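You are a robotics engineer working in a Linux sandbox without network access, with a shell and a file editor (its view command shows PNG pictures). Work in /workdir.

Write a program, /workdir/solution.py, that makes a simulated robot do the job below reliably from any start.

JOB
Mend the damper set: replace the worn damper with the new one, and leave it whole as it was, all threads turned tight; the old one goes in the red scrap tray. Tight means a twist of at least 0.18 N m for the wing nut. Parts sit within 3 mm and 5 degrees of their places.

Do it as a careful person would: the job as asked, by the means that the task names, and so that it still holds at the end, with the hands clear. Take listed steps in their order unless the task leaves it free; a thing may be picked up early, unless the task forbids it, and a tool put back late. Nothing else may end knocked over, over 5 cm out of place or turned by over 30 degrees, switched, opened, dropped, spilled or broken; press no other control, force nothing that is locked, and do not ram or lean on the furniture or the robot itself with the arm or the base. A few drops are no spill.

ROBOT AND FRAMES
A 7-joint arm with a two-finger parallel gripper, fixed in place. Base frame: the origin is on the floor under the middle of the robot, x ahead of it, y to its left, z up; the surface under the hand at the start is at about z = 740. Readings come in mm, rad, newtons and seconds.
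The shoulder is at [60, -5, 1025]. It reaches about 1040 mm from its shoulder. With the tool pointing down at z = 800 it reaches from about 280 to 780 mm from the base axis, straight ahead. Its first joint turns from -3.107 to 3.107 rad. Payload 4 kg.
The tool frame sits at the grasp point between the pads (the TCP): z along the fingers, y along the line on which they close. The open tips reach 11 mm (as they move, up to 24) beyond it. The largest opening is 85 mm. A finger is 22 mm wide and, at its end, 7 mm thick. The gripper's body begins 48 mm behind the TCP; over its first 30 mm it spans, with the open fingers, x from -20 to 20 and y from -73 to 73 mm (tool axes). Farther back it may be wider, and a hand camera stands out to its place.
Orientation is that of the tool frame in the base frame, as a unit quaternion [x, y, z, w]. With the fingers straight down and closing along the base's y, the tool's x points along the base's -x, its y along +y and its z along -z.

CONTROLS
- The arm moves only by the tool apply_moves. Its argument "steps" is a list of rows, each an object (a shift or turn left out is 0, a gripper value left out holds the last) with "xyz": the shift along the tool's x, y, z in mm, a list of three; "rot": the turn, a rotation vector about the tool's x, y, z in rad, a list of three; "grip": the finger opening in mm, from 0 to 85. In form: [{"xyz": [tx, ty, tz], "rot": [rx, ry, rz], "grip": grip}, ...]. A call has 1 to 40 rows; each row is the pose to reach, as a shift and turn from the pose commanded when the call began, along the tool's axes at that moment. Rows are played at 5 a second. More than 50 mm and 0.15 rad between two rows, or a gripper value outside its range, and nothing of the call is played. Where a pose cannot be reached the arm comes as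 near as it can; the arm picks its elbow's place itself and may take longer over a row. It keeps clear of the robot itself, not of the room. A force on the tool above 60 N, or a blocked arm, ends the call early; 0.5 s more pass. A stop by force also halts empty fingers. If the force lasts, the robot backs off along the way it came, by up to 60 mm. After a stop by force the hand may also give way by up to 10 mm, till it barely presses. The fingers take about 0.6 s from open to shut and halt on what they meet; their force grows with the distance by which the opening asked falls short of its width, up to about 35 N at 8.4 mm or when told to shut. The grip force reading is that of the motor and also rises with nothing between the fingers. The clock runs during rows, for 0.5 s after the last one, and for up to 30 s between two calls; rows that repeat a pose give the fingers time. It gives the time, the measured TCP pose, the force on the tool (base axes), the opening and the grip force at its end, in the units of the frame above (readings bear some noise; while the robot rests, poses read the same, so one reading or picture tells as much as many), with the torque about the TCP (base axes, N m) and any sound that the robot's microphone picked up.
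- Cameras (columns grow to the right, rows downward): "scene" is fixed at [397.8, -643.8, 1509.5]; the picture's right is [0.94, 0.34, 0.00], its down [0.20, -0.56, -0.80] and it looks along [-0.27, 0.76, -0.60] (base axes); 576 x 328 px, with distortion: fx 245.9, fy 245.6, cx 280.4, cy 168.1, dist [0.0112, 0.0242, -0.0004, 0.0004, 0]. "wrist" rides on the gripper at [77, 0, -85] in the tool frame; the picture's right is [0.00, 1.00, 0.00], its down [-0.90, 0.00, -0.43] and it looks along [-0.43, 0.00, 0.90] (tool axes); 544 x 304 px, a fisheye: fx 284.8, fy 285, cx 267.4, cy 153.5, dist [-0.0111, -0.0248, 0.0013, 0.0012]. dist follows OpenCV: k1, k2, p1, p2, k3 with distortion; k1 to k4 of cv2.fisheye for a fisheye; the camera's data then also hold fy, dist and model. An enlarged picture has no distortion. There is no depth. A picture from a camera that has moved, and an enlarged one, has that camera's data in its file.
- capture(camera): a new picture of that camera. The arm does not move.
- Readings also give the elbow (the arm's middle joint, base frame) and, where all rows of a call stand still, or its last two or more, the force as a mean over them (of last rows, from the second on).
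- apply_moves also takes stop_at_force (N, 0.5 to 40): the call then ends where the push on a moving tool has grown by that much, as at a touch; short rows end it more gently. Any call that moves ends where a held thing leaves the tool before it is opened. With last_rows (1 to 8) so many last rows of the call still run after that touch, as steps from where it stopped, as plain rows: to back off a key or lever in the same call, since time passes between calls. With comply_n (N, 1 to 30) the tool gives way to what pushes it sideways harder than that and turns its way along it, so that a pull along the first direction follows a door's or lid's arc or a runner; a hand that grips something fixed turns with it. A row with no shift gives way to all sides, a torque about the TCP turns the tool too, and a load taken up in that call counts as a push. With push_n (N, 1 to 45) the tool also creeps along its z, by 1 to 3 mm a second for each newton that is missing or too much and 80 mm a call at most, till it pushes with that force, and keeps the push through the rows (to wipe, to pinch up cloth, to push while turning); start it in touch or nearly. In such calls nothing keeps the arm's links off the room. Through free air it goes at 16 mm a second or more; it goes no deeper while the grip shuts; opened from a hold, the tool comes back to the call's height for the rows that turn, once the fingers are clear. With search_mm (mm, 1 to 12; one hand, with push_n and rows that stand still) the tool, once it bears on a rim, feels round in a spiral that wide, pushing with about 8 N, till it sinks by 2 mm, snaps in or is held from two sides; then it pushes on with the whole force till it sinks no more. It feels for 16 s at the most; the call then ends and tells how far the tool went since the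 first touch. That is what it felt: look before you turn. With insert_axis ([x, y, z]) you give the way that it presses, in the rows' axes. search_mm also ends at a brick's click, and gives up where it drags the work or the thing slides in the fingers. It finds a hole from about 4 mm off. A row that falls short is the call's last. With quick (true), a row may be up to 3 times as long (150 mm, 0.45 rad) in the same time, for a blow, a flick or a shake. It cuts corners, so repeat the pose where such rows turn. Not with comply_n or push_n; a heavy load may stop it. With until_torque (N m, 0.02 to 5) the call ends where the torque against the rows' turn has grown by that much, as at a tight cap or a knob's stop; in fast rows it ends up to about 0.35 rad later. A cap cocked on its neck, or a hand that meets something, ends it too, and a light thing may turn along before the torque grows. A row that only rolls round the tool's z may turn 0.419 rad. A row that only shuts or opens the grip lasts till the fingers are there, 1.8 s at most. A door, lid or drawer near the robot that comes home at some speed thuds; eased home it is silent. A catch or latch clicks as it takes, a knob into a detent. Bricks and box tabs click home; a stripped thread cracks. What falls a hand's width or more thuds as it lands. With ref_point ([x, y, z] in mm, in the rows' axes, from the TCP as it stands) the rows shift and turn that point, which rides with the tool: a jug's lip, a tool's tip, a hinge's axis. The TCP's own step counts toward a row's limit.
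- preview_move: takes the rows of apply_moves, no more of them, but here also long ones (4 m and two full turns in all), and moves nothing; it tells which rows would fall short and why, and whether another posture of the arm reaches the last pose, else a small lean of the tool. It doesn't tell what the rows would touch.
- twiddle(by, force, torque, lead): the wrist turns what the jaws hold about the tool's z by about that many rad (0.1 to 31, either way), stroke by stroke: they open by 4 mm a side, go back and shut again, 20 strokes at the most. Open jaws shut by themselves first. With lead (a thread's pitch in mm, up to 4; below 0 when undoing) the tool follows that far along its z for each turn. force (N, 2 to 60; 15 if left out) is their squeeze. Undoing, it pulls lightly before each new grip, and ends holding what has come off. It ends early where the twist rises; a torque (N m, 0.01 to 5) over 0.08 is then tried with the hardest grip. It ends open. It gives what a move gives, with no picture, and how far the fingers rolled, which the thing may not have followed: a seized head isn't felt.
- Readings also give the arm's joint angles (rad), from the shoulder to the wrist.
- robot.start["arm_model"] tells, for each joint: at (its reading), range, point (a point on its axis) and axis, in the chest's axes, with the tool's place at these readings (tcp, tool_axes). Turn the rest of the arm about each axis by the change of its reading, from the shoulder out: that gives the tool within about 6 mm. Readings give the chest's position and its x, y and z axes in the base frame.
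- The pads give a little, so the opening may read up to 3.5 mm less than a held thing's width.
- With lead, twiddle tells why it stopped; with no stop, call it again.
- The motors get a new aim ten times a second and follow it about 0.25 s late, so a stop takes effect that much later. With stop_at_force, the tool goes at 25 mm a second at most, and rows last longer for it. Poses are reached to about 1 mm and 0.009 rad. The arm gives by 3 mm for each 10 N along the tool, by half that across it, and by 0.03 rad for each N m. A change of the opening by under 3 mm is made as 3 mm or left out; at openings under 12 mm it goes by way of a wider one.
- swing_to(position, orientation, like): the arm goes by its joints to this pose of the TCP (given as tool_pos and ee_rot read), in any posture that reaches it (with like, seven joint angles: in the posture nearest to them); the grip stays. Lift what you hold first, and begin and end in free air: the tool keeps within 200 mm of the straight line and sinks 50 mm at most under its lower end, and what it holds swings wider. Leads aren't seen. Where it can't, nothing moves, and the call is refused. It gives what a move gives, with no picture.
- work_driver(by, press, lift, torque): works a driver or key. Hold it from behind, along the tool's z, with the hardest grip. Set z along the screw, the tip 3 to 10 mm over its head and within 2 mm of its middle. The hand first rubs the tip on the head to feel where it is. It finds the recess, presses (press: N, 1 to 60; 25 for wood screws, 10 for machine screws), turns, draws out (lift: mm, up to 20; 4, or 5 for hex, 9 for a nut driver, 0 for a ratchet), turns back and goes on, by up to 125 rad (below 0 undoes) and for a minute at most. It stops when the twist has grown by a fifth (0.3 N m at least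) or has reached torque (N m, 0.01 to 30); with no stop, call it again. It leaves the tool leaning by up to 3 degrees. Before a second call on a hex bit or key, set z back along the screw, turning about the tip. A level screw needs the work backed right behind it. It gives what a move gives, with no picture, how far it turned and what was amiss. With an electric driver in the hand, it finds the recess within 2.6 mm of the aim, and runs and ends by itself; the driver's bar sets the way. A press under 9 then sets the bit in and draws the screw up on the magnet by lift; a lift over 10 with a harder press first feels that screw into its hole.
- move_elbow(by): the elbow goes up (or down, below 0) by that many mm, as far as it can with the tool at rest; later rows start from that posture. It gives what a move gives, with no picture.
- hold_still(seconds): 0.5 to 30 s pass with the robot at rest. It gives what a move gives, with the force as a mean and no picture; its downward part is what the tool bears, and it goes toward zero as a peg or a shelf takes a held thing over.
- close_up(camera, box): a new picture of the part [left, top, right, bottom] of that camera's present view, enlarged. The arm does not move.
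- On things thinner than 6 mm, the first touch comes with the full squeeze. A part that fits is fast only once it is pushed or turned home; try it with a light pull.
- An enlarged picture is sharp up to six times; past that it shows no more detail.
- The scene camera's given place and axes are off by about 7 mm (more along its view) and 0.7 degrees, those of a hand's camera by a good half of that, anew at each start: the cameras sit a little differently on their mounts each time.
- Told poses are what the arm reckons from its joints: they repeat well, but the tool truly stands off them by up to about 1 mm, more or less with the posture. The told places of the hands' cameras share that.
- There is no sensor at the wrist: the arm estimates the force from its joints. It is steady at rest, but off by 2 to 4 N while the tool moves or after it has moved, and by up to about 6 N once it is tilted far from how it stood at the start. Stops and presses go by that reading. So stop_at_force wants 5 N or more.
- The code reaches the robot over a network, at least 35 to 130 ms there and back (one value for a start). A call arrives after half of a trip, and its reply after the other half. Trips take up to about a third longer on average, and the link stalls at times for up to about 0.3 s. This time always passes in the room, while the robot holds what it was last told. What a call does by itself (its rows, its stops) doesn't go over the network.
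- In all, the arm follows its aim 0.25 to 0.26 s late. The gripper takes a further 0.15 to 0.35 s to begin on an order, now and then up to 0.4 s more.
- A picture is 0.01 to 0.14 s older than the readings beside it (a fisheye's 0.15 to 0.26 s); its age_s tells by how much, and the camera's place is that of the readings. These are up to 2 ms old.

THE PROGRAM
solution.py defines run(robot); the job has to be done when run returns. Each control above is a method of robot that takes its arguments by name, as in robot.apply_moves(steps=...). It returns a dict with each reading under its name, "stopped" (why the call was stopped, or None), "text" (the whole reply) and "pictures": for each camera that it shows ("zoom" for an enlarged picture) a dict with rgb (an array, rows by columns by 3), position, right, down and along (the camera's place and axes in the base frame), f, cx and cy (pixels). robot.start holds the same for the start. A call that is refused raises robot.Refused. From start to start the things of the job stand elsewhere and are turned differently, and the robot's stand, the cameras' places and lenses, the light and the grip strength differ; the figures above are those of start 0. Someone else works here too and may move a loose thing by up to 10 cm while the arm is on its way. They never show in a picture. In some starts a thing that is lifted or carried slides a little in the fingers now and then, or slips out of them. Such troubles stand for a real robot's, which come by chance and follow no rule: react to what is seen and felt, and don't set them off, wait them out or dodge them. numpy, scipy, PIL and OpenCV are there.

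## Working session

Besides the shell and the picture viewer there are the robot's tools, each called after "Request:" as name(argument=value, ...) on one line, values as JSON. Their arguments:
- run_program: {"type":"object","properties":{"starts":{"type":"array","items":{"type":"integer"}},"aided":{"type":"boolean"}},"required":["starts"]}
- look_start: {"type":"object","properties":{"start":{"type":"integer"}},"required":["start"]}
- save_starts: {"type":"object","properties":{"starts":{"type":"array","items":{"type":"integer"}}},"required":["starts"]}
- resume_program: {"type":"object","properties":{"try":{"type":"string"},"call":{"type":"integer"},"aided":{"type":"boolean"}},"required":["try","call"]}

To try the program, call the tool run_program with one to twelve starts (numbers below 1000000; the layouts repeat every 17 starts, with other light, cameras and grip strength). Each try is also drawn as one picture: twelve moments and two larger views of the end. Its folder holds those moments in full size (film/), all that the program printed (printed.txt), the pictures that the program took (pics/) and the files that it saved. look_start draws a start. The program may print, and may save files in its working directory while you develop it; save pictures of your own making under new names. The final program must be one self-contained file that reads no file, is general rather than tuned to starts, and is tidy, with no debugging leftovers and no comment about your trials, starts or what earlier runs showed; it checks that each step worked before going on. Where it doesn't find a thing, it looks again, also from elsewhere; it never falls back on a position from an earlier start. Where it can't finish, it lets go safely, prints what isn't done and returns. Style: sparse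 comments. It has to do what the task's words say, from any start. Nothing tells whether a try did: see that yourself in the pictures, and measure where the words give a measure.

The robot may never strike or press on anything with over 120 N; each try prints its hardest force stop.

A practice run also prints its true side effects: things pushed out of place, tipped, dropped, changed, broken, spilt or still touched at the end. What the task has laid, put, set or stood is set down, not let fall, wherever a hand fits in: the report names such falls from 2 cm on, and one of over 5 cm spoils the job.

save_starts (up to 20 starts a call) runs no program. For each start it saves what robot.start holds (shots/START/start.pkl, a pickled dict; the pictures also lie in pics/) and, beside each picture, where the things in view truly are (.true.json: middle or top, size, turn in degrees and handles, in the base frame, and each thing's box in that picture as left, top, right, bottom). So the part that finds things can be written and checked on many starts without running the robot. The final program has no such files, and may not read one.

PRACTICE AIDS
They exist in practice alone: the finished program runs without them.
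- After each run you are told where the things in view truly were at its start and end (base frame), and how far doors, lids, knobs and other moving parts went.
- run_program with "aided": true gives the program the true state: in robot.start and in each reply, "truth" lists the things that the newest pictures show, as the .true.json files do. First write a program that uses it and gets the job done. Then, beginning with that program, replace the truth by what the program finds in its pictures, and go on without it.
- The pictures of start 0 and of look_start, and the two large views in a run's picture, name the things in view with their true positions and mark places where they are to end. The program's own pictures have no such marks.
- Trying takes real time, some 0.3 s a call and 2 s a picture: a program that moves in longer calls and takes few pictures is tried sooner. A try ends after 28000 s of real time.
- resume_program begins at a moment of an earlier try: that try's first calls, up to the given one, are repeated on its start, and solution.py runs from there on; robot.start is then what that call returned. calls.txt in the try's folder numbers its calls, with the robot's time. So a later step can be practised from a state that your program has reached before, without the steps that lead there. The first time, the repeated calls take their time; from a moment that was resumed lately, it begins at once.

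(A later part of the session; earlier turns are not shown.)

Request:
run_program(starts=[7,4,5,10,12,13,15,16], aided=true)

```text
start 7: the program ran to its end; ended at 64 s after 40 calls; force stops 0; side effects: none; picture: runs/011_start7/film.png
truly, at the start (base frame, mm): damper middle [630.0, 381.0, 802.0], turned -90.0 degrees; damper middle [630.0, 352.0, 802.0], turned -90.0 degrees; damper middle [630.0, 323.0, 802.0], turned -90.0 degrees; new damper middle [531.0, 163.0, 751.0], turned 16.0 degrees; damper middle [630.0, 265.0, 802.0], turned -90.0 degrees; damper middle [630.0, 236.0, 802.0], turned -90.0 degrees; damper rail middle [630.0, 310.0, 848.0], turned -90.0 degrees; wing nut middle [630.0, 418.0, 865.0], turned -90.0 degrees; wing nut middle [630.0, 202.0, 865.0], turned -90.0 degrees; worn damper middle [630.0, 294.0, 802.0], turned -90.0 degrees; red scrap tray top [518.0, 552.0, 744.0], turned 70.0 degrees
truly, at the end (base frame, mm): damper middle [630.0, 381.0, 802.0], turned -90.0 degrees; damper middle [630.0, 352.0, 802.0], turned -90.0 degrees; damper middle [630.0, 323.0, 802.0], turned -90.0 degrees; new damper middle [531.0, 163.0, 751.0], turned 16.0 degrees; damper middle [630.0, 265.0, 802.0], turned -90.0 degrees; damper middle [630.0, 236.0, 802.0], turned -90.0 degrees; damper rail middle [630.0, 310.0, 848.0], turned -90.0 degrees; wing nut middle [630.0, 418.0, 865.0], turned -90.0 degrees; wing nut middle [630.0, 202.0, 865.0], turned -90.0 degrees; worn damper middle [630.0, 294.0, 802.0], turned -90.0 degrees; red scrap tray top [518.0, 552.0, 744.0], turned 70.0 degrees; scrap tray middle [518.0, 552.0, 752.0], turned -110.0 degrees; leaflet middle [890.0, 370.0, 873.0], turned -99.0 degrees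; damper stand middle [631.0, 62.0, 766.0], turned -105.0 degrees; key slip middle [640.0, 1.0, 757.0], turned 0.0 degrees
  0.2  0.5] T [-0.13 -0.22  0.11] g 85.2 q [ 1.26  0.38  0.66  1.64  0.11  0.8  -0.74] 
ov t 10.2 p [ 510.5  530.  1028.5] err [-0.23  0.   -0.26] [-0.08 -0.17 -0.14] F [-1.5 -1.1 -0.3] T [ 0.1  -0.4   0.13] g 85.2 q [ 1.27  0.81  0.56  0.88 -0.01  1.22 -0.92] 
ov t 14.8 p [ 509.8   89.4 1029. ] err [-0.93 -0.6   0.24] [ 0.22 -0.17  0.06] F [-0.2  0.6 -0.3] T [-0.13 -0.17  0.  ] g 85.2 q [ 0.86  0.08  0.63  1.98  0.12  0.61 -0.32] 
d t 18.7 p [526.9 173.1 905.7] err [-0.06 -0.3   0.43] [-0.14  0.16  0.16] F [ 0.1  0.5 -0.2] T [-0.05 -0.03  0.07] g 85.2 q [ 1.    0.7   0.79  1.55 -0.2   1.06 -1.45] 
d t 24.2 p [533.5 167.3 905.5] err [ 0.18  0.68 -0.11] [-0.02 -0.19  0.09] F [ 0.2 -1.2 -0.2] T [-0.03  0.02 -0.11] g 85.2 q [ 0.2   0.5  -0.08  1.71 -0.13  0.79  0.82] 
cal t 30.7 p [630.1 225.  951.7] err [ 0.1  -0.32  0.73] [-0.28  0.2  -0.22] F [-1.5 -0.6 -1.2] T [-0.09 -0.34 -0.14] g 85.2 q [ 0.46  0.77  0.49  1.12 -0.65  1.34 -1.51] 
cal t 33.9 p [630.4 325.3 934.8] err [ 0.4  -0.19  0.22] [-0.22 -0.32  0.05] F [ 0.6  0.2 -1.9] T [-0.16  0.07 -0.02] g 85.2 q [ 0.65  1.26  0.65  0.04 -0.36  2.   -2.09] 
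cal t 39.0 p [558.4 309.6 924.7] err [-0.46 -0.4  -0.28] [ 0.15 -0.1  -0.06] F [ 0.5 -1.1  1.3] T [-0.12 -0.03  0.19] g 85.2 q [ 1.36  0.64  0.81  1.9   0.34  0.2  -1.11] 
cal t 42.2 p [656.1 310.1 943.1] err [-0.22  0.1   0.48] [-0.11 -0.11  0.  ] F [-0.3  0.3 -0.9] T [-0.02 -0.03  0.05] g 85.2 q [ 0.51  1.01  0.12  0.55 -0.1   1.59 -0.45] 
cal t 46.4 p [630.2 335.5 942.9] err [ 0.2  -0.82  0.28] [-0.   -0.32  0.  ] F [ 0.8 -0.9  0.1] T [ 0.04 -0.02 -0.01] g 85.2 q [ 0.49  0.97 -0.14  0.64  0.12  1.53  1.  ] 
cal t 49.3 p [630.4 256.4 934.8] err [ 0.4  -0.44  0.48] [-0.25  0.08  0.02] F [ 0.1 -1.5 -0.1] T [ 0.05 -0.22 -0.05] g 85.2 q [-0.08  0.82 -0.45  1.23 -0.3   1.02  1.5 ] 
far t 56.7 p [630.5 417.2 900.3] err [ 0.5 -0.8  0.3] [ 0.08 -0.08 -0.16] F [ 0.4 -0.6 -0.3] T [-0.08 -0.01 -0.01] g 85.2 q [ 0.69  1.22  0.56  0.25 -0.53  1.71 -2.13] 
730.6518397979836
spin t 60.5 p [629.7 417.7 899.7] err [-0.3 -0.3 -0.3] [-0.08  0.08  0.16] F [ 0.4  0.4 -0.7] T [-0.13 -0.1  -0.14] g 85.2 q [ 0.64  1.22  0.07  0.22 -0.06  1.7   0.95] 
spin t 64.4 p [629.7 417.4 899.7] err [-0.3 -0.6 -0.3] [ 0.08 -0.24 -0.  ] F [ 0.4 -0.5  0.3] T [0.01 0.04 0.04] g 85.2 q [ 0.69  1.2   0.48  0.28 -0.45  1.69 -2.13] 
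elbow t 64.4 p [629.7 417.4 899.7] err [-0.3 -0.6 -0.3] [ 0.08 -0.24 -0.  ] F [ 0.4 -0.5  0.3] T [0.01 0.04 0.04] g 85.2 q [ 0.69  1.2   0.48  0.28 -0.45  1.69 -2.13]

start 4: the program ran to its end; ended at 66 s after 41 calls; force stops 0; side effects: none; picture: runs/011_start4/film.png
truly, at the start (base frame, mm): damper middle [181.0, -630.0, 802.0], turned -180.0 degrees; damper middle [152.0, -630.0, 802.0], turned -180.0 degrees; damper middle [123.0, -630.0, 802.0], turned -180.0 degrees; new damper middle [-68.0, -717.0, 750.0], turned -49.0 degrees; damper middle [65.0, -630.0, 802.0], turned -180.0 degrees; damper middle [36.0, -630.0, 802.0], turned -180.0 degrees; damper rail middle [110.0, -630.0, 848.0], turned -180.0 degrees; wing nut middle [218.0, -630.0, 865.0], turned -180.0 degrees; wing nut middle [2.0, -630.0, 865.0], turned -180.0 degrees; worn damper middle [94.0, -630.0, 802.0], turned -180.0 degrees; red scrap tray top [358.0, -651.0, 744.0], turned -26.0 degrees; damper stand middle [-132.0, -542.0, 766.0], turned 157.0 degrees
truly, at the end (base frame, mm): damper middle [181.0, -630.0, 802.0], turned -180.0 degrees; damper middle [152.0, -630.0, 802.0], turned -180.0 degrees; damper middle [123.0, -630.0, 802.0], turned -180.0 degrees; new damper middle [-68.0, -717.0, 750.0], turned -49.0 degrees; damper middle [65.0, -630.0, 802.0], turned -180.0 degrees; damper middle [36.0, -630.0, 802.0], turned -180.0 degrees; damper rail middle [110.0, -630.0, 848.0], turned -180.0 degrees; wing nut middle [218.0, -630.0, 865.0], turned -180.0 degrees; wing nut middle [2.0, -630.0, 865.0], turned -180.0 degrees; worn damper middle [94.0, -630.0, 802.0], turned -180.0 degrees; red scrap tray top [358.0, -651.0, 744.0], turned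 -26.0 degrees; scrap tray middle [358.0, -651.0, 752.0], turned 154.0 degrees; leaflet middle [51.0, -924.0, 873.0], turned -173.0 degrees; damper stand middle [-132.0, -542.0, 766.0], turned 157.0 degrees; key slip middle [-199.0, -640.0, 757.0], turned -90.0 degrees
  0.07] g 85.3 q [-1.36  0.2   0.09  1.83  0.08  0.62 -0.18] 
ov t 7.1 p [ 329.6 -510.7 1028.6] err [-0.4   0.03 -0.16] [-0.01  0.23 -0.39] F [ 0.  -1.5 -1.4] T [-0.06  0.14 -0.1 ] g 85.3 q [-0.86  0.39  0.09  1.55  0.35  0.82 -0.83] 
ov t 11.3 p [-109.5 -510.  1029.3] err [0.5  0.73 0.54] [ 0.01 -0.02 -0.08] F [ 0.3 -1.2  0. ] T [ 0.28 -0.07 -0.09] g 85.3 q [-2.04  0.27 -0.04  1.72 -0.3   0.71  0.62] 
d t 15.4 p [ -58.7 -712.7  903.9] err [-1.1   0.26 -0.37] [ 0.1   0.01 -0.53] F [ 0.2 -1.3  1.7] T [0.48 0.08 0.01] g 85.3 q [-1.48  1.09  0.54  0.61 -0.22  1.36 -1.03] 
d t 21.1 p [ -64.7 -718.8  904.6] err [-0.32  0.52 -0.01] [-0.26 -0.06  0.11] F [-1.1  0.1  0.2] T [ 0.01 -0.03  0.08] g 85.3 q [-1.83  1.22 -0.06  0.24 -0.13  1.62  1.23] 
cal t 27.7 p [  25.2 -630.   950.5] err [-0.12  0.   -0.47] [-0.13 -0.06  0.1 ] F [-1.4 -0.2  2.1] T [ 0.21  0.1  -0.12] g 85.3 q [-1.71  0.9   0.18  0.8  -0.43  1.53 -1.28] 
cal t 31.3 p [ 124.7 -629.9  934.5] err [-0.79  0.1  -0.08] [0.03 0.06 0.23] F [ 1.3 -0.2 -1. ] T [ 0.04  0.15 -0.14] g 85.3 q [-1.18  0.94  0.44  0.8  -0.06  1.48 -1.68] 
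cal t 36.2 p [ 110.9 -558.1  924.1] err [ 0.9   0.76 -0.88] [ 0.26 -0.05  0.11] F [0.  0.4 0.2] T [ 0.11  0.13 -0.01] g 85.3 q [-1.04  0.45  0.51  2.12  0.76 -0.17 -0.94] 
cal t 40.3 p [ 109.5 -655.9  942.8] err [-0.5   0.42  0.18] [ 0.   -0.16 -0.16] F [-0.3 -0.1  0.7] T [-0.03  0.05 -0.2 ] g 85.3 q [-1.6   0.98 -0.38  0.65  0.31  1.54 -0.19] 
cal t 45.4 p [ 137.1 -629.5  941.5] err [ 0.78  0.5  -1.12] [-0.23  0.11 -0.23] F [-1.3  1.7 -0.2] T [-0.14 -0.08  0.01] g 85.3 q [-1.67  0.95 -0.65  0.82  0.52  1.49  1.2 ] 
cal t 48.5 p [  57.3 -629.2  933.2] err [ 0.46  0.8  -1.12] [ 0.04 -0.06  0.25] F [-2.  -1.4 -0.5] T [ 0.03 -0.03  0.16] g 85.3 q [-2.12  1.11 -0.9   0.81  0.18  1.46  1.58] 
far t 56.8 p [ 217.4 -630.1  901. ] err [-0.6 -0.1  1. ] [ 0.11 -0.34 -0.  ] F [ 0.6  1.9 -0.2] T [-0.23  0.21 -0.13] g 85.3 q [-1.27  0.95  0.18  0.83 -0.15  1.38 -1.74] 
675.1915852886062
spin t 60.2 p [ 217.3 -630.6  900.6] err [-0.7 -0.6  0.6] [ 0.   -0.11  0.23] F [-0.8  1.2 -0.1] T [-0.1  -0.01 -0.2 ] g 85.3 q [-1.6   1.09 -0.94  0.8   0.8   1.51  0.99] 
spin t 63.4 p [ 217.3 -630.4  900.5] err [-0.7 -0.4  0.5] [ 0.   -0.34 -0.  ] F [ 0.9  0.5 -0.2] T [ 0.07  0.38 -0.02] g 85.3 q [-1.01  1.06  0.99  0.85 -0.83  1.54 -1.45] 
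elbow t 65.7 p [ 217.7 -630.3  900.7] err [-0.3 -0.3  0.7] [ 0.   -0.34  0.34] F [ 0.8 -0.6  0. ] T [0.04 0.19 0.09] g 85.3 q [-1.25  0.95  0.24  0.83 -0.2   1.38 -1.71]

start 5: the program ran to its end; ended at 75 s after 41 calls; force stops 0; side effects: none; picture: runs/011_start5/film.png
truly, at the start (base frame, mm): damper middle [630.0, 182.0, 802.0], turned -90.0 degrees; damper middle [630.0, 153.0, 802.0], turned -90.0 degrees; damper middle [630.0, 124.0, 802.0], turned -90.0 degrees; new damper middle [605.0, -85.0, 764.0], turned 16.0 degrees; damper middle [630.0, 66.0, 802.0], turned -90.0 degrees; damper middle [630.0, 37.0, 802.0], turned -90.0 degrees; damper rail middle [630.0, 110.0, 848.0], turned -90.0 degrees; wing nut middle [630.0, 218.0, 865.0], turned -90.0 degrees; wing nut middle [630.0, 2.0, 865.0], turned -90.0 degrees; worn damper middle [630.0, 95.0, 802.0], turned -90.0 degrees; red scrap tray top [525.0, 335.0, 744.0], turned 104.0 degrees; bass key block middle [612.0, -257.0, 784.0], turned -90.0 degrees; key slip middle [640.0, -199.0, 757.0], turned 0.0 degrees
truly, at the end (base frame, mm): damper middle [630.0, 182.0, 802.0], turned -90.0 degrees; damper middle [630.0, 153.0, 802.0], turned -90.0 degrees; damper middle [630.0, 124.0, 802.0], turned -90.0 degrees; new damper middle [605.0, -85.0, 764.0], turned 16.0 degrees; damper middle [630.0, 66.0, 802.0], turned -90.0 degrees; damper middle [630.0, 37.0, 802.0], turned -90.0 degrees; damper rail middle [630.0, 110.0, 848.0], turned -90.0 degrees; wing nut middle [630.0, 218.0, 865.0], turned -90.0 degrees; wing nut middle [630.0, 2.0, 865.0], turned -90.0 degrees; worn damper middle [630.0, 95.0, 802.0], turned -90.0 degrees; red scrap tray top [525.0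, 335.0, 744.0], turned 104.0 degrees; scrap tray middle [525.0, 335.0, 752.0], turned -76.0 degrees; leaflet middle [932.0, 119.0, 873.0], turned -92.0 degrees; damper stand middle [664.0, -117.0, 766.0], turned -57.0 degrees; key slip middle [640.0, -199.0, 757.0], turned 0.0 degrees
 [-0.08 -0.31 -0.14] F [-0.1  0.9  2.1] T [0.07 0.06 0.03] g 85.3 q [ 0.18  0.1  -0.18  1.94  0.32  0.65 -0.57] 
ov t 9.2 p [ 510.8  329.8 1028.6] err [ 0.07 -0.2  -0.16] [-0.14 -0.17 -0.39] F [-0.1  1.   0.5] T [ 0.07  0.   -0.1 ] g 85.3 q [ 0.67  0.39 -0.22  1.56  0.59  0.94 -1.17] 
ov t 13.7 p [ 510.4 -109.8 1028.7] err [-0.33  0.2  -0.06] [ 0.03 -0.31 -0.11] F [-1.1  2.4  1.6] T [-0.2   0.06 -0.19] g 85.3 q [-0.51  0.1  -0.17  1.95 -0.25  0.63  0.51] 
d t 17.8 p [600.7 -74.3 918.3] err [-0.26  0.3   0.03] [-0.04  0.07  0.01] F [-1.  -0.4  0.8] T [ 0.03 -0.1   0.1 ] g 85.3 q [ 0.25  0.61  0.37  1.51  0.08  0.93 -1.2 ] 
d t 23.4 p [607.5 -81.8 918.5] err [ 0.18 -0.42 -0.11] [-0.22 -0.04 -0.01] F [-0.2 -0.4  0.6] T [0.03 0.01 0.  ] g 85.3 q [-0.53  0.69 -0.48  1.39  0.14  1.04  1.09] 
cal t 30.0 p [629.7  25.2 951.2] err [-0.3  -0.12  0.23] [ 0.13  0.28 -0.2 ] F [-0.1 -0.9  1.7] T [ 0.04 -0.11  0.08] g 85.3 q [-0.07  0.71  0.1   1.17 -0.38  1.33 -1.32] 
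cal t 33.0 p [629.9 125.8 934.4] err [-0.1   0.31 -0.18] [ 0.02 -0.06  0.17] F [0.1 0.6 0.3] T [ 0.03 -0.04 -0.08] g 85.3 q [ 0.51  0.82  0.34  1.03  0.04  1.4  -1.84] 
cal t 38.2 p [558.7 109.9 924.7] err [-0.16 -0.1  -0.28] [-0.19  0.05  0.17] F [-1.   2.4 -0.1] T [ 0.01 -0.05 -0.28] g 85.3 q [ 1.18  0.56  1.14  2.27  1.06 -0.34 -1.46] 
cal t 42.4 p [655.6 110.  942. ] err [-0.72  0.   -0.62] [-0.34  0.    0.11] F [-0.3  0.2 -0.5] T [ 0.   -0.04 -0.03] g 85.3 q [ 0.61  0.96  1.11  1.03  2.32 -1.56 -2.87] 
cal t 46.7 p [630.  136.1 943. ] err [ 0.   -0.22  0.38] [-0.24 -0.08 -0.16] F [1.4 0.2 0.5] T [ 0.03  0.28 -0.06] g 85.3 q [ 0.61  0.83  0.85  1.13  2.55 -1.41 -1.43] 
cal t 49.5 p [629.5  57.2 934.8] err [-0.5   0.36  0.48] [ 0.26 -0.03 -0.18] F [-0.4  0.6  1.3] T [-0.2  -0.06 -0.08] g 85.3 q [ 0.09  0.83  0.59  1.24  2.17 -1.53 -0.95] 
far t 66.0 p [630.  218.7 899.8] err [0. 0. 0.] [0. 0. 0.] F [-0.8  0.3  0.6] T [-0.18 -0.15 -0.07] g 85.3 q [ 0.4   0.83  0.08  1.06 -0.06  1.25 -1.9 ] 
637.4165088874149
spin t 69.4 p [629.7 218.  900. ] err [-0.3 -0.7  0.2] [ 0.08 -0.08  0.16] F [0.  1.5 0.9] T [-0.28  0.1   0.11] g 85.3 q [ 0.    1.01 -0.96  1.03  0.78  1.42  0.78] 
spin t 72.3 p [629.7 218.4 900.3] err [-0.3 -0.3  0.5] [ 0.    0.16 -0.32] F [0.  0.9 0.4] T [-0.2   0.06  0.  ] g 85.3 q [ 0.82  1.07  1.24  1.08 -0.98  1.55 -1.41] 
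elbow t 75.3 p [629.9 217.7 900.4] err [-0.1 -1.   0.6] [ 0.08  0.24 -0.08] F [-0.4  0.   0.5] T [-0.16  0.06  0.05] g 85.3 q [ 0.42  0.83  0.13  1.05 -0.1   1.26 -1.87]

start 10: the program ran to its end; ended at 67 s after 41 calls; force stops 0; side effects: none; picture: runs/011_start10/film.png
truly, at the start (base frame, mm): damper middle [680.0, 232.0, 802.0], turned -90.0 degrees; damper middle [680.0, 203.0, 802.0], turned -90.0 degrees; damper middle [680.0, 174.0, 802.0], turned -90.0 degrees; new damper middle [681.0, -52.0, 751.0], turned 73.0 degrees; damper middle [680.0, 116.0, 802.0], turned -90.0 degrees; damper middle [680.0, 87.0, 802.0], turned -90.0 degrees; damper rail middle [680.0, 160.0, 848.0], turned -90.0 degrees; wing nut middle [680.0, 268.0, 865.0], turned -90.0 degrees; wing nut middle [680.0, 52.0, 865.0], turned -90.0 degrees; worn damper middle [680.0, 145.0, 802.0], turned -90.0 degrees; red scrap tray top [695.0, 423.0, 744.0], turned 109.0 degrees; damper stand middle [610.0, -49.0, 766.0], turned -117.0 degrees; bass key block middle [662.0, -207.0, 784.0], turned -90.0 degrees; key slip middle [690.0, -149.0, 757.0], turned 0.0 degrees
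truly, at the end (base frame, mm): damper middle [680.0, 232.0, 802.0], turned -90.0 degrees; damper middle [680.0, 203.0, 802.0], turned -90.0 degrees; damper middle [680.0, 174.0, 802.0], turned -90.0 degrees; damper middle [680.0, 116.0, 802.0], turned -90.0 degrees; damper middle [680.0, 87.0, 802.0], turned -90.0 degrees; damper rail middle [680.0, 160.0, 848.0], turned -90.0 degrees; wing nut middle [680.0, 268.0, 865.0], turned -90.0 degrees; wing nut middle [680.0, 52.0, 865.0], turned -90.0 degrees; worn damper middle [680.0, 145.0, 802.0], turned -90.0 degrees; red scrap tray top [695.0, 423.0, 744.0], turned 109.0 degrees; scrap tray middle [695.0, 423.0, 752.0], turned -71.0 degrees; leaflet middle [929.0, 119.0, 873.0], turned -96.0 degrees; damper stand middle [610.0, -49.0, 766.0], turned -117.0 degrees; key slip middle [690.0, -149.0, 757.0], turned 0.0 degrees
1  0.54] [ 0.03  0.05 -0.11] F [ 0.9  3.9 -0.9] T [-0.37 -0.01 -0.42] g 85.1 q [ 0.7   0.25  0.36  1.77  0.15  0.68 -0.47] 
ov t 10.7 p [ 560.3  380.2 1028.5] err [-0.43  0.2  -0.26] [-0.19  0.05 -0.17] F [ 2.6  2.6 -0.6] T [-0.16  0.28 -0.4 ] g 85.1 q [ 1.02  0.55  0.34  1.31  0.21  0.95 -0.85] 
ov t 15.0 p [ 560.4  -59.7 1029. ] err [-0.33  0.3   0.24] [ 0.11 -0.06  0.03] F [ 2.   2.7 -0.7] T [-0.22  0.19 -0.34] g 85.1 q [ 0.01  0.18  0.21  1.85 -0.23  0.63  0.34] 
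d t 19.0 p [676.2 -42.2 905.1] err [-0.76 -0.6  -0.17] [-0.06 -0.21 -0.21] F [ 0.9  2.5 -0.4] T [-0.14  0.12 -0.31] g 85.1 q [ 0.4   0.84  0.67  1.22 -0.24  1.08 -1.04] 
d t 24.4 p [682.9 -49.1 905.5] err [-0.42 -0.72 -0.11] [ 0.09 -0.13  0.  ] F [0.8 1.5 0.3] T [-0.04  0.13 -0.03] g 85.1 q [-0.25  0.81 -0.17  1.11 -0.07  1.14  1.17] 
cal t 30.9 p [680.3  75.5 951.1] err [0.3  0.18 0.13] [-0.04 -0.09  0.07] F [ 2.3  0.3 -0.3] T [ 0.11  0.56 -0.03] g 85.1 q [ 0.1   0.84  0.31  0.94 -0.53  1.44 -1.37] 
cal t 34.4 p [680.5 174.5 935. ] err [ 0.5  -0.99  0.42] [0.12 0.01 0.08] F [1.2 1.7 0.3] T [-0.17  0.33 -0.26] g 85.1 q [ 0.54  1.04  0.55  0.59 -0.18  1.65 -1.8 ] 
cal t 39.2 p [609.2 159.5 925. ] err [ 0.34 -0.5   0.02] [ 0.   -0.21  0.  ] F [ 3.4  4.  -1.4] T [-0.2   0.12 -0.51] g 85.1 q [ 0.94  0.52  0.69  2.06  0.56 -0.05 -1.01] 
cal t 43.7 p [706.9 159.2 942.8] err [ 0.58 -0.8   0.18] [-0.11  0.11  0.11] F [0.5 3.2 0.4] T [-0.45  0.08 -0.05] g 85.1 q [ 0.22  0.99 -0.09  0.58  0.07  1.56 -0.26] 
cal t 47.9 p [680.9 185.8 943.2] err [ 0.9  -0.52  0.58] [-0.08 -0.08  0.  ] F [1.  3.3 0. ] T [-0.33  0.15 -0.06] g 85.1 q [ 0.18  0.94 -0.35  0.73  0.28  1.5   1.16] 
cal t 50.7 p [680.2 106.3 934. ] err [ 0.2  -0.54 -0.32] [0.01 0.13 0.13] F [2.1 0.7 0.4] T [-0.07  0.25  0.04] g 85.1 q [-0.37  0.98 -0.65  0.99 -0.07  1.26  1.56] 
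far t 58.2 p [680.1 267.9 900.5] err [ 0.1 -0.1  0.5] [-0.16 -0.    0.16] F [1.3 2.4 0.9] T [-0.3   0.13 -0.13] g 85.1 q [ 0.53  1.05  0.45  0.63 -0.38  1.51 -1.84] 
700.3472021833625
spin t 61.8 p [680.3 267.5 900.3] err [ 0.3 -0.5  0.3] [0.   0.   0.08] F [2.6 0.7 0.8] T [ 0.02  0.41 -0.15] g 85.1 q [ 0.22  1.14 -0.83  0.6   0.73  1.57  0.93] 
spin t 65.2 p [680.  268.1 900. ] err [0.  0.1 0. ] [-0.08  0.24 -0.16] F [1.6 2.3 1.1] T [-0.14  0.25 -0.1 ] g 85.1 q [ 0.61  1.1   0.8   0.63 -0.69  1.58 -1.75] 
elbow t 66.8 p [680.3 267.6 900.2] err [ 0.3 -0.4  0.2] [-0.08  0.24 -0.  ] F [2.9 1.5 0. ] T [-0.09  0.48 -0.08] g 85.1 q [ 0.6   1.09  0.77  0.64 -0.66  1.57 -1.75]

start 12: the program ran to its end; ended at 67 s after 41 calls; force stops 0; side effects: none; picture: runs/011_start12/film.png
truly, at the start (base frame, mm): damper middle [644.0, -247.0, 802.0], turned -135.0 degrees; damper middle [624.0, -267.0, 802.0], turned -135.0 degrees; damper middle [603.0, -288.0, 802.0], turned -135.0 degrees; new damper middle [415.0, -394.0, 751.0], turned 15.0 degrees; damper middle [562.0, -329.0, 802.0], turned -135.0 degrees; damper middle [542.0, -349.0, 802.0], turned -135.0 degrees; damper rail middle [594.0, -297.0, 848.0], turned -135.0 degrees; wing nut middle [670.0, -221.0, 865.0], turned -135.0 degrees; wing nut middle [518.0, -373.0, 865.0], turned -135.0 degrees; worn damper middle [583.0, -308.0, 802.0], turned -135.0 degrees; red scrap tray top [789.0, -82.0, 744.0], turned 22.0 degrees
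truly, at the end (base frame, mm): damper middle [644.0, -247.0, 802.0], turned -135.0 degrees; damper middle [624.0, -267.0, 802.0], turned -135.0 degrees; damper middle [603.0, -288.0, 802.0], turned -135.0 degrees; new damper middle [415.0, -394.0, 751.0], turned 15.0 degrees; damper middle [562.0, -329.0, 802.0], turned -135.0 degrees; damper middle [542.0, -349.0, 802.0], turned -135.0 degrees; damper rail middle [594.0, -297.0, 848.0], turned -135.0 degrees; wing nut middle [670.0, -221.0, 865.0], turned -135.0 degrees; wing nut middle [518.0, -373.0, 865.0], turned -135.0 degrees; worn damper middle [583.0, -308.0, 802.0], turned -135.0 degrees; red scrap tray top [789.0, -82.0, 744.0], turned 22.0 degrees; scrap tray middle [789.0, -82.0, 752.0], turned -158.0 degrees; leaflet middle [911.0, -429.0, 873.0], turned -127.0 degrees; damper stand middle [453.0, -461.0, 766.0], turned -113.0 degrees; key slip middle [382.0, -523.0, 757.0], turned -45.0 degrees
.15 -0.21] g 85.1 q [-0.76  0.23 -0.55  1.82  0.56  0.75 -0.89] 
ov t 9.3 p [ 665.8  -56.8 1029.1] err [0.58 0.3  0.34] [-0.13 -0.03 -0.2 ] F [ 0.7  0.2 -0.3] T [-0.19  0.07 -0.24] g 85.1 q [-0.22  0.56 -0.54  1.35  0.79  1.12 -1.29] 
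ov t 13.7 p [ 354.  -367.9 1029.4] err [-0.1   0.32  0.64] [-0.16 -0.23  0.09] F [1.5 1.2 0.6] T [-0.07  0.26 -0.31] g 85.1 q [-1.61  0.16 -0.75  1.92  0.09  0.6   0.05] 
d t 17.8 p [ 419.6 -383.9  905.7] err [ 0.11 -0.11  0.43] [-0.08  0.16 -0.46] F [ 0.8 -0.4  0. ] T [ 0.05  0.19 -0.2 ] g 85.1 q [-0.69  0.59 -0.06  1.56  0.41  0.96 -1.58] 
d t 23.3 p [ 419.4 -393.3  905.8] err [ 0.2  -0.22  0.19] [ 0.06 -0.2  -0.06] F [-0.4  1.2  0. ] T [-0.07 -0.05 -0.12] g 85.1 q [-1.45  0.79 -0.92  1.5   0.52  1.02  0.69] 
cal t 30.0 p [ 533.8 -357.4  952. ] err [-0.32 -0.52  1.03] [ 0.04 -0.09 -0.18] F [-1.7  0.5  1.9] T [-0.24 -0.22 -0.17] g 85.1 q [-0.95  0.77 -0.32  1.1  -0.09  1.28 -1.61] 
cal t 33.0 p [ 605.5 -285.7  934.8] err [0.54 0.34 0.22] [-0.09 -0.05 -0.05] F [-0.4 -0.8  0. ] T [ 0.06 -0.06 -0.1 ] g 85.1 q [-0.36  0.93 -0.03  0.78  0.29  1.56 -2.04] 
cal t 38.0 p [ 544.1 -246.6  925. ] err [0.41 0.09 0.02] [0.23 0.24 0.07] F [ 0.4  0.6 -0.5] T [-0.17  0.03 -0.3 ] g 85.1 q [-0.23  0.41  0.07  2.12  1.78  0.31 -2.18] 
cal t 42.4 p [ 612.6 -315.4  942.6] err [-0.01  0.21 -0.02] [ 0.17 -0.19 -0.18] F [0.  0.9 0.9] T [-0.25  0.   -0.04] g 85.1 q [-0.66  0.92 -0.41  0.81  0.32  1.46 -0.42] 
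cal t 46.6 p [ 612.8 -278.4  943.2] err [ 0.19 -0.01  0.58] [ 0.09 -0.21  0.18] F [ 0.3 -1.7  0.4] T [ 0.21 -0.07 -0.07] g 85.1 q [-0.73  0.92 -0.71  0.91  0.55  1.46  0.97] 
cal t 50.2 p [ 557.2 -334.   933.8] err [ 0.79  0.59 -0.52] [0.09 0.02 0.1 ] F [-0.3  1.7  3.7] T [-0.59  0.05 -0.13] g 85.1 q [-1.3   1.02 -1.01  1.16  0.24  1.18  1.35] 
far t 58.4 p [ 670.6 -220.4  900.1] err [0.23 0.23 0.1 ] [-0.19  0.17 -0.08] F [-1.1  1.1  0.6] T [-0.3  -0.3   0.01] g 85.1 q [-0.28  0.95  0.18  0.83 -0.15  1.38 -1.94] 
675.1173529281755
spin t 61.9 p [ 670.2 -220.8  899.9] err [-0.17 -0.17 -0.1 ] [-0.21 -0.09  0.18] F [0.8 0.9 1.1] T [-0.18  0.11 -0.11] g 85.1 q [-0.63  1.09 -0.95  0.81  0.81  1.51  0.79] 
spin t 65.0 p [ 670.4 -219.9  900.4] err [0.03 0.73 0.4 ] [-0.15  0.06  0.03] F [-2.1  0.4  1.8] T [-0.21 -0.4  -0.14] g 85.1 q [-0.03  1.06  0.98  0.85 -0.81  1.53 -1.65] 
elbow t 67.4 p [ 670.1 -220.8  900.2] err [-0.27 -0.17  0.2 ] [-0.11 -0.04  0.03] F [-0.5  0.7 -0.9] T [-0.16 -0.1  -0.11] g 85.1 q [-0.28  0.94  0.18  0.83 -0.14  1.38 -1.94]

start 13: the program ran to its end; ended at 64 s after 40 calls; force stops 0; side effects: none; picture: runs/011_start13/film.png
truly, at the start (base frame, mm): damper middle [680.0, 232.0, 802.0], turned -90.0 degrees; damper middle [680.0, 203.0, 802.0], turned -90.0 degrees; damper middle [680.0, 174.0, 802.0], turned -90.0 degrees; new damper middle [578.0, 1.0, 751.0], turned 150.0 degrees; damper middle [680.0, 116.0, 802.0], turned -90.0 degrees; damper middle [680.0, 87.0, 802.0], turned -90.0 degrees; damper rail middle [680.0, 160.0, 848.0], turned -90.0 degrees; wing nut middle [680.0, 268.0, 865.0], turned -90.0 degrees; wing nut middle [680.0, 52.0, 865.0], turned -90.0 degrees; worn damper middle [680.0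, 145.0, 802.0], turned -90.0 degrees; red scrap tray top [550.0, 392.0, 744.0], turned 108.0 degrees; key slip middle [690.0, -149.0, 757.0], turned 0.0 degrees; bass key block middle [662.0, -207.0, 784.0], turned -90.0 degrees; damper stand middle [768.0, -73.0, 766.0], turned -122.0 degrees
truly, at the end (base frame, mm): damper middle [680.0, 232.0, 802.0], turned -90.0 degrees; damper middle [680.0, 203.0, 802.0], turned -90.0 degrees; damper middle [680.0, 174.0, 802.0], turned -90.0 degrees; new damper middle [578.0, 1.0, 751.0], turned 150.0 degrees; damper middle [680.0, 116.0, 802.0], turned -90.0 degrees; damper middle [680.0, 87.0, 802.0], turned -90.0 degrees; damper rail middle [680.0, 160.0, 848.0], turned -90.0 degrees; wing nut middle [680.0, 268.0, 865.0], turned -90.0 degrees; wing nut middle [680.0, 52.0, 865.0], turned -90.0 degrees; worn damper middle [680.0, 145.0, 802.0], turned -90.0 degrees; red scrap tray top [550.0, 392.0, 744.0], turned 108.0 degrees; scrap tray middle [550.0, 392.0, 752.0], turned -72.0 degrees; leaflet middle [986.0, 264.0, 873.0], turned -95.0 degrees; damper stand middle [768.0, -73.0, 766.0], turned -122.0 degrees; key slip middle [690.0, -149.0, 757.0], turned 0.0 degrees
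3] F [-0.8 -0.4 -0.7] T [ 0.03 -0.19 -0.01] g 85.3 q [ 0.24  0.26 -0.23  1.75  0.41  0.72 -0.7 ] 
ov t 9.1 p [ 561.7  380.1 1029.4] err [0.97 0.1  0.64] [-0.19  0.05 -0.17] F [-1.1  0.6  0.2] T [-0.19 -0.08 -0.06] g 85.3 q [ 0.71  0.55 -0.19  1.29  0.56  1.03 -1.09] 
ov t 13.3 p [ 560.5  -60.5 1029.3] err [-0.23 -0.5   0.54] [-0.06  0.05  0.22] F [-0.9  1.3 -1.1] T [-0.16 -0.09 -0.15] g 85.3 q [-0.42  0.2  -0.29  1.84 -0.03  0.62  0.17] 
d t 17.3 p [574.1  11.3 905.8] err [ 0.14 -0.1   0.53] [-0.2   0.07  0.16] F [ 0.5 -0.5 -0.7] T [0.06 0.01 0.17] g 85.3 q [ 0.38  0.58  0.28  1.59  0.18  0.92 -1.45] 
d t 22.6 p [579.8   4.3 906. ] err [-0.52 -0.32  0.39] [ 0.09  0.14 -0.13] F [-0.9 -0.3 -1.5] T [ 0.14 -0.07 -0.06] g 85.3 q [-0.48  0.66 -0.62  1.56  0.25  0.92  0.84] 
cal t 29.1 p [680.6  75.2 951.8] err [ 0.6  -0.12  0.83] [ 0.14 -0.03 -0.33] F [ 0.4 -1.1  0.4] T [ 0.17 -0.17 -0.09] g 85.3 q [-0.03  0.83  0.01  0.93 -0.31  1.4  -1.49] 
cal t 31.7 p [680.6 174.6 935.6] err [ 0.6  -0.89  1.02] [ 0.02  0.08 -0.01] F [-0.6  1.5 -0.1] T [-0.24 -0.08  0.16] g 85.3 q [ 0.47  1.03  0.27  0.57  0.05  1.65 -1.89] 
cal t 36.5 p [608.8 159.  924.5] err [-0.06 -1.   -0.48] [ 0.15  0.26 -0.06] F [ 1.2  0.7 -0.3] T [-0.04  0.14 -0.13] g 85.3 q [ 0.97  0.53  0.75  2.06  1.1  -0.07 -1.56] 
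cal t 40.7 p [705.9 160.  943.3] err [-0.42  0.    0.68] [0.34 0.11 0.  ] F [ 0.2  0.3 -0.5] T [-0.07 -0.13  0.05] g 85.3 q [ 0.14  1.01 -0.38  0.59  0.31  1.57 -0.35] 
cal t 44.8 p [680.1 185.6 942.5] err [ 0.1  -0.72 -0.12] [-0.24  0.24  0.16] F [ 0.   1.1 -0.6] T [-0.04 -0.08  0.  ] g 85.3 q [ 0.11  0.99 -0.6   0.72  0.49  1.54  1.08] 
cal t 47.6 p [680.5 106.5 934.3] err [ 0.5  -0.34 -0.02] [-0.09  0.03  0.18] F [ 0.5 -1.2  0.4] T [ 0.01  0.2  -0.08] g 85.3 q [-0.45  1.06 -0.94  0.98  0.2   1.28  1.41] 
far t 54.9 p [680.  267.2 900. ] err [ 0.  -0.8  0. ] [-0.16 -0.   -0.  ] F [-0.4  0.3 -0.9] T [ 0.02 -0.18  0.01] g 85.3 q [ 0.46  1.04  0.21  0.63 -0.18  1.49 -1.91] 
700.0791603720704
spin t 58.5 p [680.5 267.9 900.9] err [ 0.5 -0.1  0.9] [-0.   -0.16  0.16] F [ 0.5  0.5 -2.2] T [0.   0.11 0.  ] g 85.3 q [ 0.24  1.11 -0.71  0.61  0.63  1.54  0.95] 
spin t 62.0 p [680.7 267.6 900. ] err [ 0.7 -0.4  0. ] [-0.16 -0.   -0.16] F [-0.3 -0.7 -0.4] T [ 0.18 -0.1   0.02] g 85.3 q [ 0.6   1.09  0.74  0.64 -0.64  1.56 -1.76] 
elbow t 63.5 p [680.6 267.5 900. ] err [ 0.6 -0.5  0. ] [-0.16 -0.   -0.08] F [ 0.   0.1 -0.7] T [0.11 0.05 0.01] g 85.3 q [ 0.51  1.04  0.37  0.63 -0.32  1.5  -1.86]

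start 15: the program ran to its end; ended at 77 s after 42 calls; force stops 0; side effects: none; picture: runs/011_start15/film.png
truly, at the start (base frame, mm): damper middle [630.0, 382.0, 802.0], turned -90.0 degrees; damper middle [630.0, 353.0, 802.0], turned -90.0 degrees; damper middle [630.0, 324.0, 802.0], turned -90.0 degrees; new damper middle [635.0, 62.0, 764.0], turned -65.0 degrees; damper middle [630.0, 266.0, 802.0], turned -90.0 degrees; damper middle [630.0, 237.0, 802.0], turned -90.0 degrees; damper rail middle [630.0, 310.0, 848.0], turned -90.0 degrees; wing nut middle [630.0, 418.0, 865.0], turned -90.0 degrees; wing nut middle [630.0, 202.0, 865.0], turned -90.0 degrees; worn damper middle [630.0, 295.0, 802.0], turned -90.0 degrees; red scrap tray top [609.0, 570.0, 744.0], turned 69.0 degrees; bass key block middle [612.0, -57.0, 784.0], turned -90.0 degrees; damper stand middle [537.0, 112.0, 766.0], turned -58.0 degrees; key slip middle [640.0, 1.0, 757.0], turned 0.0 degrees; natural key middle [690.0, -161.0, 755.0], turned -90.0 degrees; sharp key middle [716.0, -118.0, 759.0], turned -90.0 degrees
truly, at the end (base frame, mm): damper middle [630.0, 382.0, 802.0], turned -90.0 degrees; damper middle [630.0, 353.0, 802.0], turned -90.0 degrees; damper middle [630.0, 324.0, 802.0], turned -90.0 degrees; new damper middle [635.0, 62.0, 764.0], turned -65.0 degrees; damper middle [630.0, 266.0, 802.0], turned -90.0 degrees; damper middle [630.0, 237.0, 802.0], turned -90.0 degrees; damper rail middle [630.0, 310.0, 848.0], turned -90.0 degrees; wing nut middle [630.0, 418.0, 865.0], turned -90.0 degrees; wing nut middle [630.0, 202.0, 865.0], turned -90.0 degrees; worn damper middle [630.0, 295.0, 802.0], turned -90.0 degrees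; red scrap tray top [609.0, 570.0, 744.0], turned 69.0 degrees; scrap tray middle [609.0, 570.0, 752.0], turned -111.0 degrees; leaflet middle [929.0, 405.0, 873.0], turned -85.0 degrees; damper stand middle [537.0, 112.0, 766.0], turned -58.0 degrees; key slip middle [640.0, 1.0, 757.0], turned 0.0 degrees
. 0. 0.] [0. 0. 0.] F [ 0.  -0.3  0.3] T [-0.22 -0.26  0.04] g 85.2 q [ 0.83  0.35  0.05  1.62  0.44  0.86 -1.02] 
ov t 18.9 p [ 510.4  529.8 1029.2] err [-0.33 -0.2   0.44] [0.19 0.27 0.17] F [ 0.5 -2.5  1.4] T [ 0.15 -0.08  0.14] g 85.2 q [ 1.06  0.78  0.04  0.87  0.41  1.25 -1.12] 
ov t 24.4 p [ 510.8   91.  1029.2] err [0.07 1.   0.44] [-0.3   0.27 -0.2 ] F [0.9 0.4 1.3] T [-0.32  0.16 -0.1 ] g 85.2 q [ 0.35  0.09  0.06  1.96  0.23  0.64 -0.45] 
d t 28.4 p [630.7  72.5 918.4] err [-0.26  0.1   0.13] [-0.26 -0.07 -0.14] F [3.1 1.2 1.9] T [-0.34  0.36 -0.15] g 85.2 q [ 0.45  0.72  0.3   1.3   0.12  1.11 -1.48] 
d t 34.0 p [637.4  65.5 919.5] err [ 0.08 -0.12  0.89] [ 0.09  0.13 -0.08] F [-1.3 -0.4 -0.5] T [-0.12 -0.07 -0.08] g 85.2 q [-0.26  0.73 -0.52  1.33  0.21  1.03  0.78] 
cal t 40.6 p [630.1 225.1 951.3] err [ 0.1  -0.22  0.33] [ 0.06  0.02 -0.16] F [-1.2 -1.8  3.1] T [ 0.07 -0.21 -0.14] g 85.2 q [ 0.25  0.74  0.04  1.12 -0.34  1.24 -1.69] 
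cal t 46.2 p [630.1 325.  934.1] err [ 0.1  -0.49 -0.48] [-0.04  0.01  0.08] F [2.9 1.8 2.6] T [-0.2   0.3  -0.07] g 85.2 q [ 0.62  1.29 -0.64  0.03  0.9   2.   -2.12] 
cal t 51.1 p [559.2 310.  925. ] err [0.34 0.   0.02] [-0.32 -0.1  -0.13] F [-0.7  0.5  3. ] T [-0.44  0.15 -0.24] g 85.2 q [ 0.33  0.68 -0.75  1.86  1.56  0.96 -2.  ] 
cal t 54.5 p [656.3 310.8 942.6] err [-0.02  0.8  -0.02] [0.11 0.23 0.11] F [ 1.1 -0.7  1. ] T [-0.04  0.02 -0.04] g 85.2 q [ 0.3   1.13 -0.96  0.51  0.84  1.7  -0.71] 
cal t 58.8 p [630.3 336.3 942.5] err [ 0.3  -0.02 -0.12] [-0.24  0.08 -0.08] F [ 1.9 -2.1 -1. ] T [0.24 0.12 0.07] g 85.2 q [ 0.3   1.14 -1.14  0.59  0.98  1.71  0.73] 
cal t 61.8 p [629.9 256.9 934.3] err [-0.1   0.06 -0.02] [-0.07  0.1  -0.05] F [-0.3 -1.6  0.2] T [-0.05  0.03  0.02] g 85.2 q [-0.37  1.22 -1.47  1.22  0.79  1.17  0.81] 
far t 69.5 p [630.3 418.5 899.4] err [ 0.3  0.5 -0.6] [-0.16  0.16 -0.16] F [2.2 1.2 1.8] T [-0.32  0.36  0.12] g 85.2 q [ 0.59  1.26 -0.53  0.17  0.51  1.74 -2.25] 
730.6637023356731
spin t 73.3 p [630.9 417.9 900.2] err [ 0.9 -0.1  0.2] [-0.08  0.24  0.16] F [-0.1 -1.1  0.7] T [ 0.1  -0.01 -0.13] g 85.2 q [ 0.59  1.27 -0.68  0.16  0.66  1.75  0.88] 
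spin t 77.0 p [630.4 418.2 899.4] err [ 0.4  0.2 -0.6] [ 0.    0.   -0.49] F [2.4 1.2 1.1] T [-0.23  0.33  0.05] g 85.2 q [ 0.67  1.22  0.36  0.23 -0.34  1.71 -2.17] 
elbow t 77.0 p [630.4 418.2 899.4] err [ 0.4  0.2 -0.6] [ 0.    0.   -0.49] F [2.4 1.2 1.1] T [-0.23  0.33  0.05] g 85.2 q [ 0.67  1.22  0.36  0.23 -0.34  1.71 -2.17]

start 16: the program ran to its end; ended at 67 s after 40 calls; force stops 0; side effects: none; picture: runs/011_start16/film.png
truly, at the start (base frame, mm): damper middle [580.0, 382.0, 802.0], turned -90.0 degrees; damper middle [580.0, 353.0, 802.0], turned -90.0 degrees; damper middle [580.0, 324.0, 802.0], turned -90.0 degrees; new damper middle [465.0, 163.0, 750.0], turned -116.0 degrees; damper middle [580.0, 266.0, 802.0], turned -90.0 degrees; damper middle [580.0, 237.0, 802.0], turned -90.0 degrees; damper rail middle [580.0, 310.0, 848.0], turned -90.0 degrees; wing nut middle [580.0, 418.0, 865.0], turned -90.0 degrees; wing nut middle [580.0, 202.0, 865.0], turned -90.0 degrees; worn damper middle [580.0, 295.0, 802.0], turned -90.0 degrees; red scrap tray top [550.0, 545.0, 744.0], turned 101.0 degrees; damper stand middle [578.0, 70.0, 766.0], turned -78.0 degrees; key slip middle [590.0, 1.0, 757.0], turned 0.0 degrees; bass key block middle [562.0, -57.0, 784.0], turned -90.0 degrees; leaflet middle [826.0, 305.0, 873.0], turned -86.0 degrees; name board middle [765.0, -60.0, 770.0], turned 0.0 degrees
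truly, at the end (base frame, mm): damper middle [580.0, 382.0, 802.0], turned -90.0 degrees; damper middle [580.0, 353.0, 802.0], turned -90.0 degrees; damper middle [580.0, 324.0, 802.0], turned -90.0 degrees; new damper middle [465.0, 163.0, 750.0], turned -116.0 degrees; damper middle [580.0, 266.0, 802.0], turned -90.0 degrees; damper middle [580.0, 237.0, 802.0], turned -90.0 degrees; damper rail middle [580.0, 310.0, 848.0], turned -90.0 degrees; wing nut middle [580.0, 418.0, 865.0], turned -90.0 degrees; wing nut middle [580.0, 202.0, 865.0], turned -90.0 degrees; worn damper middle [580.0, 295.0, 802.0], turned -90.0 degrees; red scrap tray top [550.0, 545.0, 744.0], turned 101.0 degrees; scrap tray middle [550.0, 545.0, 752.0], turned -79.0 degrees; leaflet middle [826.0, 305.0, 873.0], turned -86.0 degrees; damper stand middle [578.0, 70.0, 766.0], turned -78.0 degrees; key slip middle [590.0, 1.0, 757.0], turned 0.0 degrees
0.03] F [1.7 0.1 0.9] T [-0.14  0.15  0.  ] g 85.3 q [ 1.13  0.27  0.31  1.74  0.39  0.83 -1.06] 
ov t 9.8 p [ 461.2  529.5 1029.6] err [ 0.47 -0.5   0.84] [-0.14  0.05  0.08] F [-0.8 -1.8  0. ] T [ 0.08 -0.19  0.15] g 85.3 q [ 1.23  0.72  0.24  0.99  0.29  1.21 -1.14] 
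ov t 15.1 p [ 461.    89.8 1028.2] err [ 0.27 -0.2  -0.56] [-0.14  0.05  0.08] F [ 0.3 -2.   1.5] T [0.13 0.1  0.14] g 85.3 q [ 0.69 -0.04  0.34  2.09  0.3   0.64 -0.54] 
d t 19.1 p [461.  173.3 903.7] err [ 0.04 -0.1  -0.57] [ 0.16 -0.09 -0.21] F [-1.4  0.5  0.2] T [-0.2  -0.15  0.08] g 85.3 q [ 0.9   0.52  0.42  1.75  0.11  0.96 -1.79] 
d t 24.6 p [467.7 167.4 904. ] err [ 0.38  0.78 -0.61] [-0.27  0.06 -0.  ] F [-0.5 -1.6 -0.3] T [ 0.15 -0.01  0.04] g 85.3 q [-0.    0.42 -0.41  1.9   0.07  0.7   0.59] 
cal t 31.0 p [580.5 226.  950.6] err [ 0.5   0.68 -0.37] [-0.04  0.09 -0.07] F [ 0.6 -2.1 -0.9] T [ 0.31  0.16 -0.16] g 85.3 q [ 0.37  0.63  0.21  1.34 -0.46  1.16 -1.6 ] 
cal t 34.5 p [580.6 324.5 934.7] err [ 0.6  -0.99  0.12] [0.04 0.09 0.07] F [-1.5  0.6  0.7] T [-0.24 -0.03  0.15] g 85.3 q [ 0.79  1.    0.42  0.66 -0.09  1.68 -2.1 ] 
cal t 39.5 p [509.1 308.8 924.9] err [ 0.24 -1.2  -0.08] [-0.11 -0.1  -0.04] F [ 0.6 -1.1  2.1] T [-0.01  0.18  0.2 ] g 85.3 q [ 1.38  0.54  0.66  2.    0.93  0.3  -1.73] 
cal t 43.5 p [606.6 309.8 942.5] err [ 0.28 -0.2  -0.12] [ 0.11 -0.23  0.11] F [ 0.1 -0.8 -0.5] T [-0.05 -0.02  0.07] g 85.3 q [ 0.46  0.86 -0.14  0.87  0.11  1.41 -0.57] 
cal t 47.6 p [580.  336.1 942.4] err [ 0.   -0.22 -0.22] [-0.16  0.    0.08] F [-0.5 -0.8 -0.1] T [ 0.07 -0.07 -0.15] g 85.3 q [ 0.4   0.87 -0.46  0.91  0.35  1.42  0.81] 
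cal t 50.4 p [579.8 257.2 934.7] err [-0.2   0.36  0.38] [ 0.16 -0.18  0.03] F [ 1.3 -3.5  0.1] T [ 0.38  0.04 -0.08] g 85.3 q [-0.29  0.82 -0.83  1.45 -0.    0.87  1.28] 
far t 57.9 p [579.7 418.1 899.2] err [-0.3  0.1 -0.8] [-0.08 -0.24 -0.16] F [ 1.2 -0.3 -0.4] T [-0.08  0.14  0.01] g 85.3 q [ 0.81  1.02  0.45  0.71 -0.38  1.47 -2.1 ] 
692.2973524177515
spin t 61.3 p [579.6 417.6 899.8] err [-0.4 -0.4 -0.2] [-0.08 -0.24  0.  ] F [0.5 0.1 0.2] T [-0.12  0.08 -0.15] g 85.3 q [ 0.46  1.12 -0.86  0.68  0.75  1.54  0.62] 
spin t 64.6 p [579.6 418.3 899.6] err [-0.4  0.3 -0.4] [ 0.08 -0.08 -0.16] F [-0.1 -0.9  0. ] T [-0.02  0.11 -0.02] g 85.3 q [ 0.91  1.06  0.8   0.72 -0.68  1.53 -1.98] 
elbow t 66.5 p [580.  418.4 900. ] err [0.  0.4 0. ] [0.   0.   0.16] F [-0.7 -0.8 -0.2] T [ 0.01 -0.03  0.05] g 85.3 q [ 0.75  1.    0.26  0.7  -0.22  1.45 -2.15]
```

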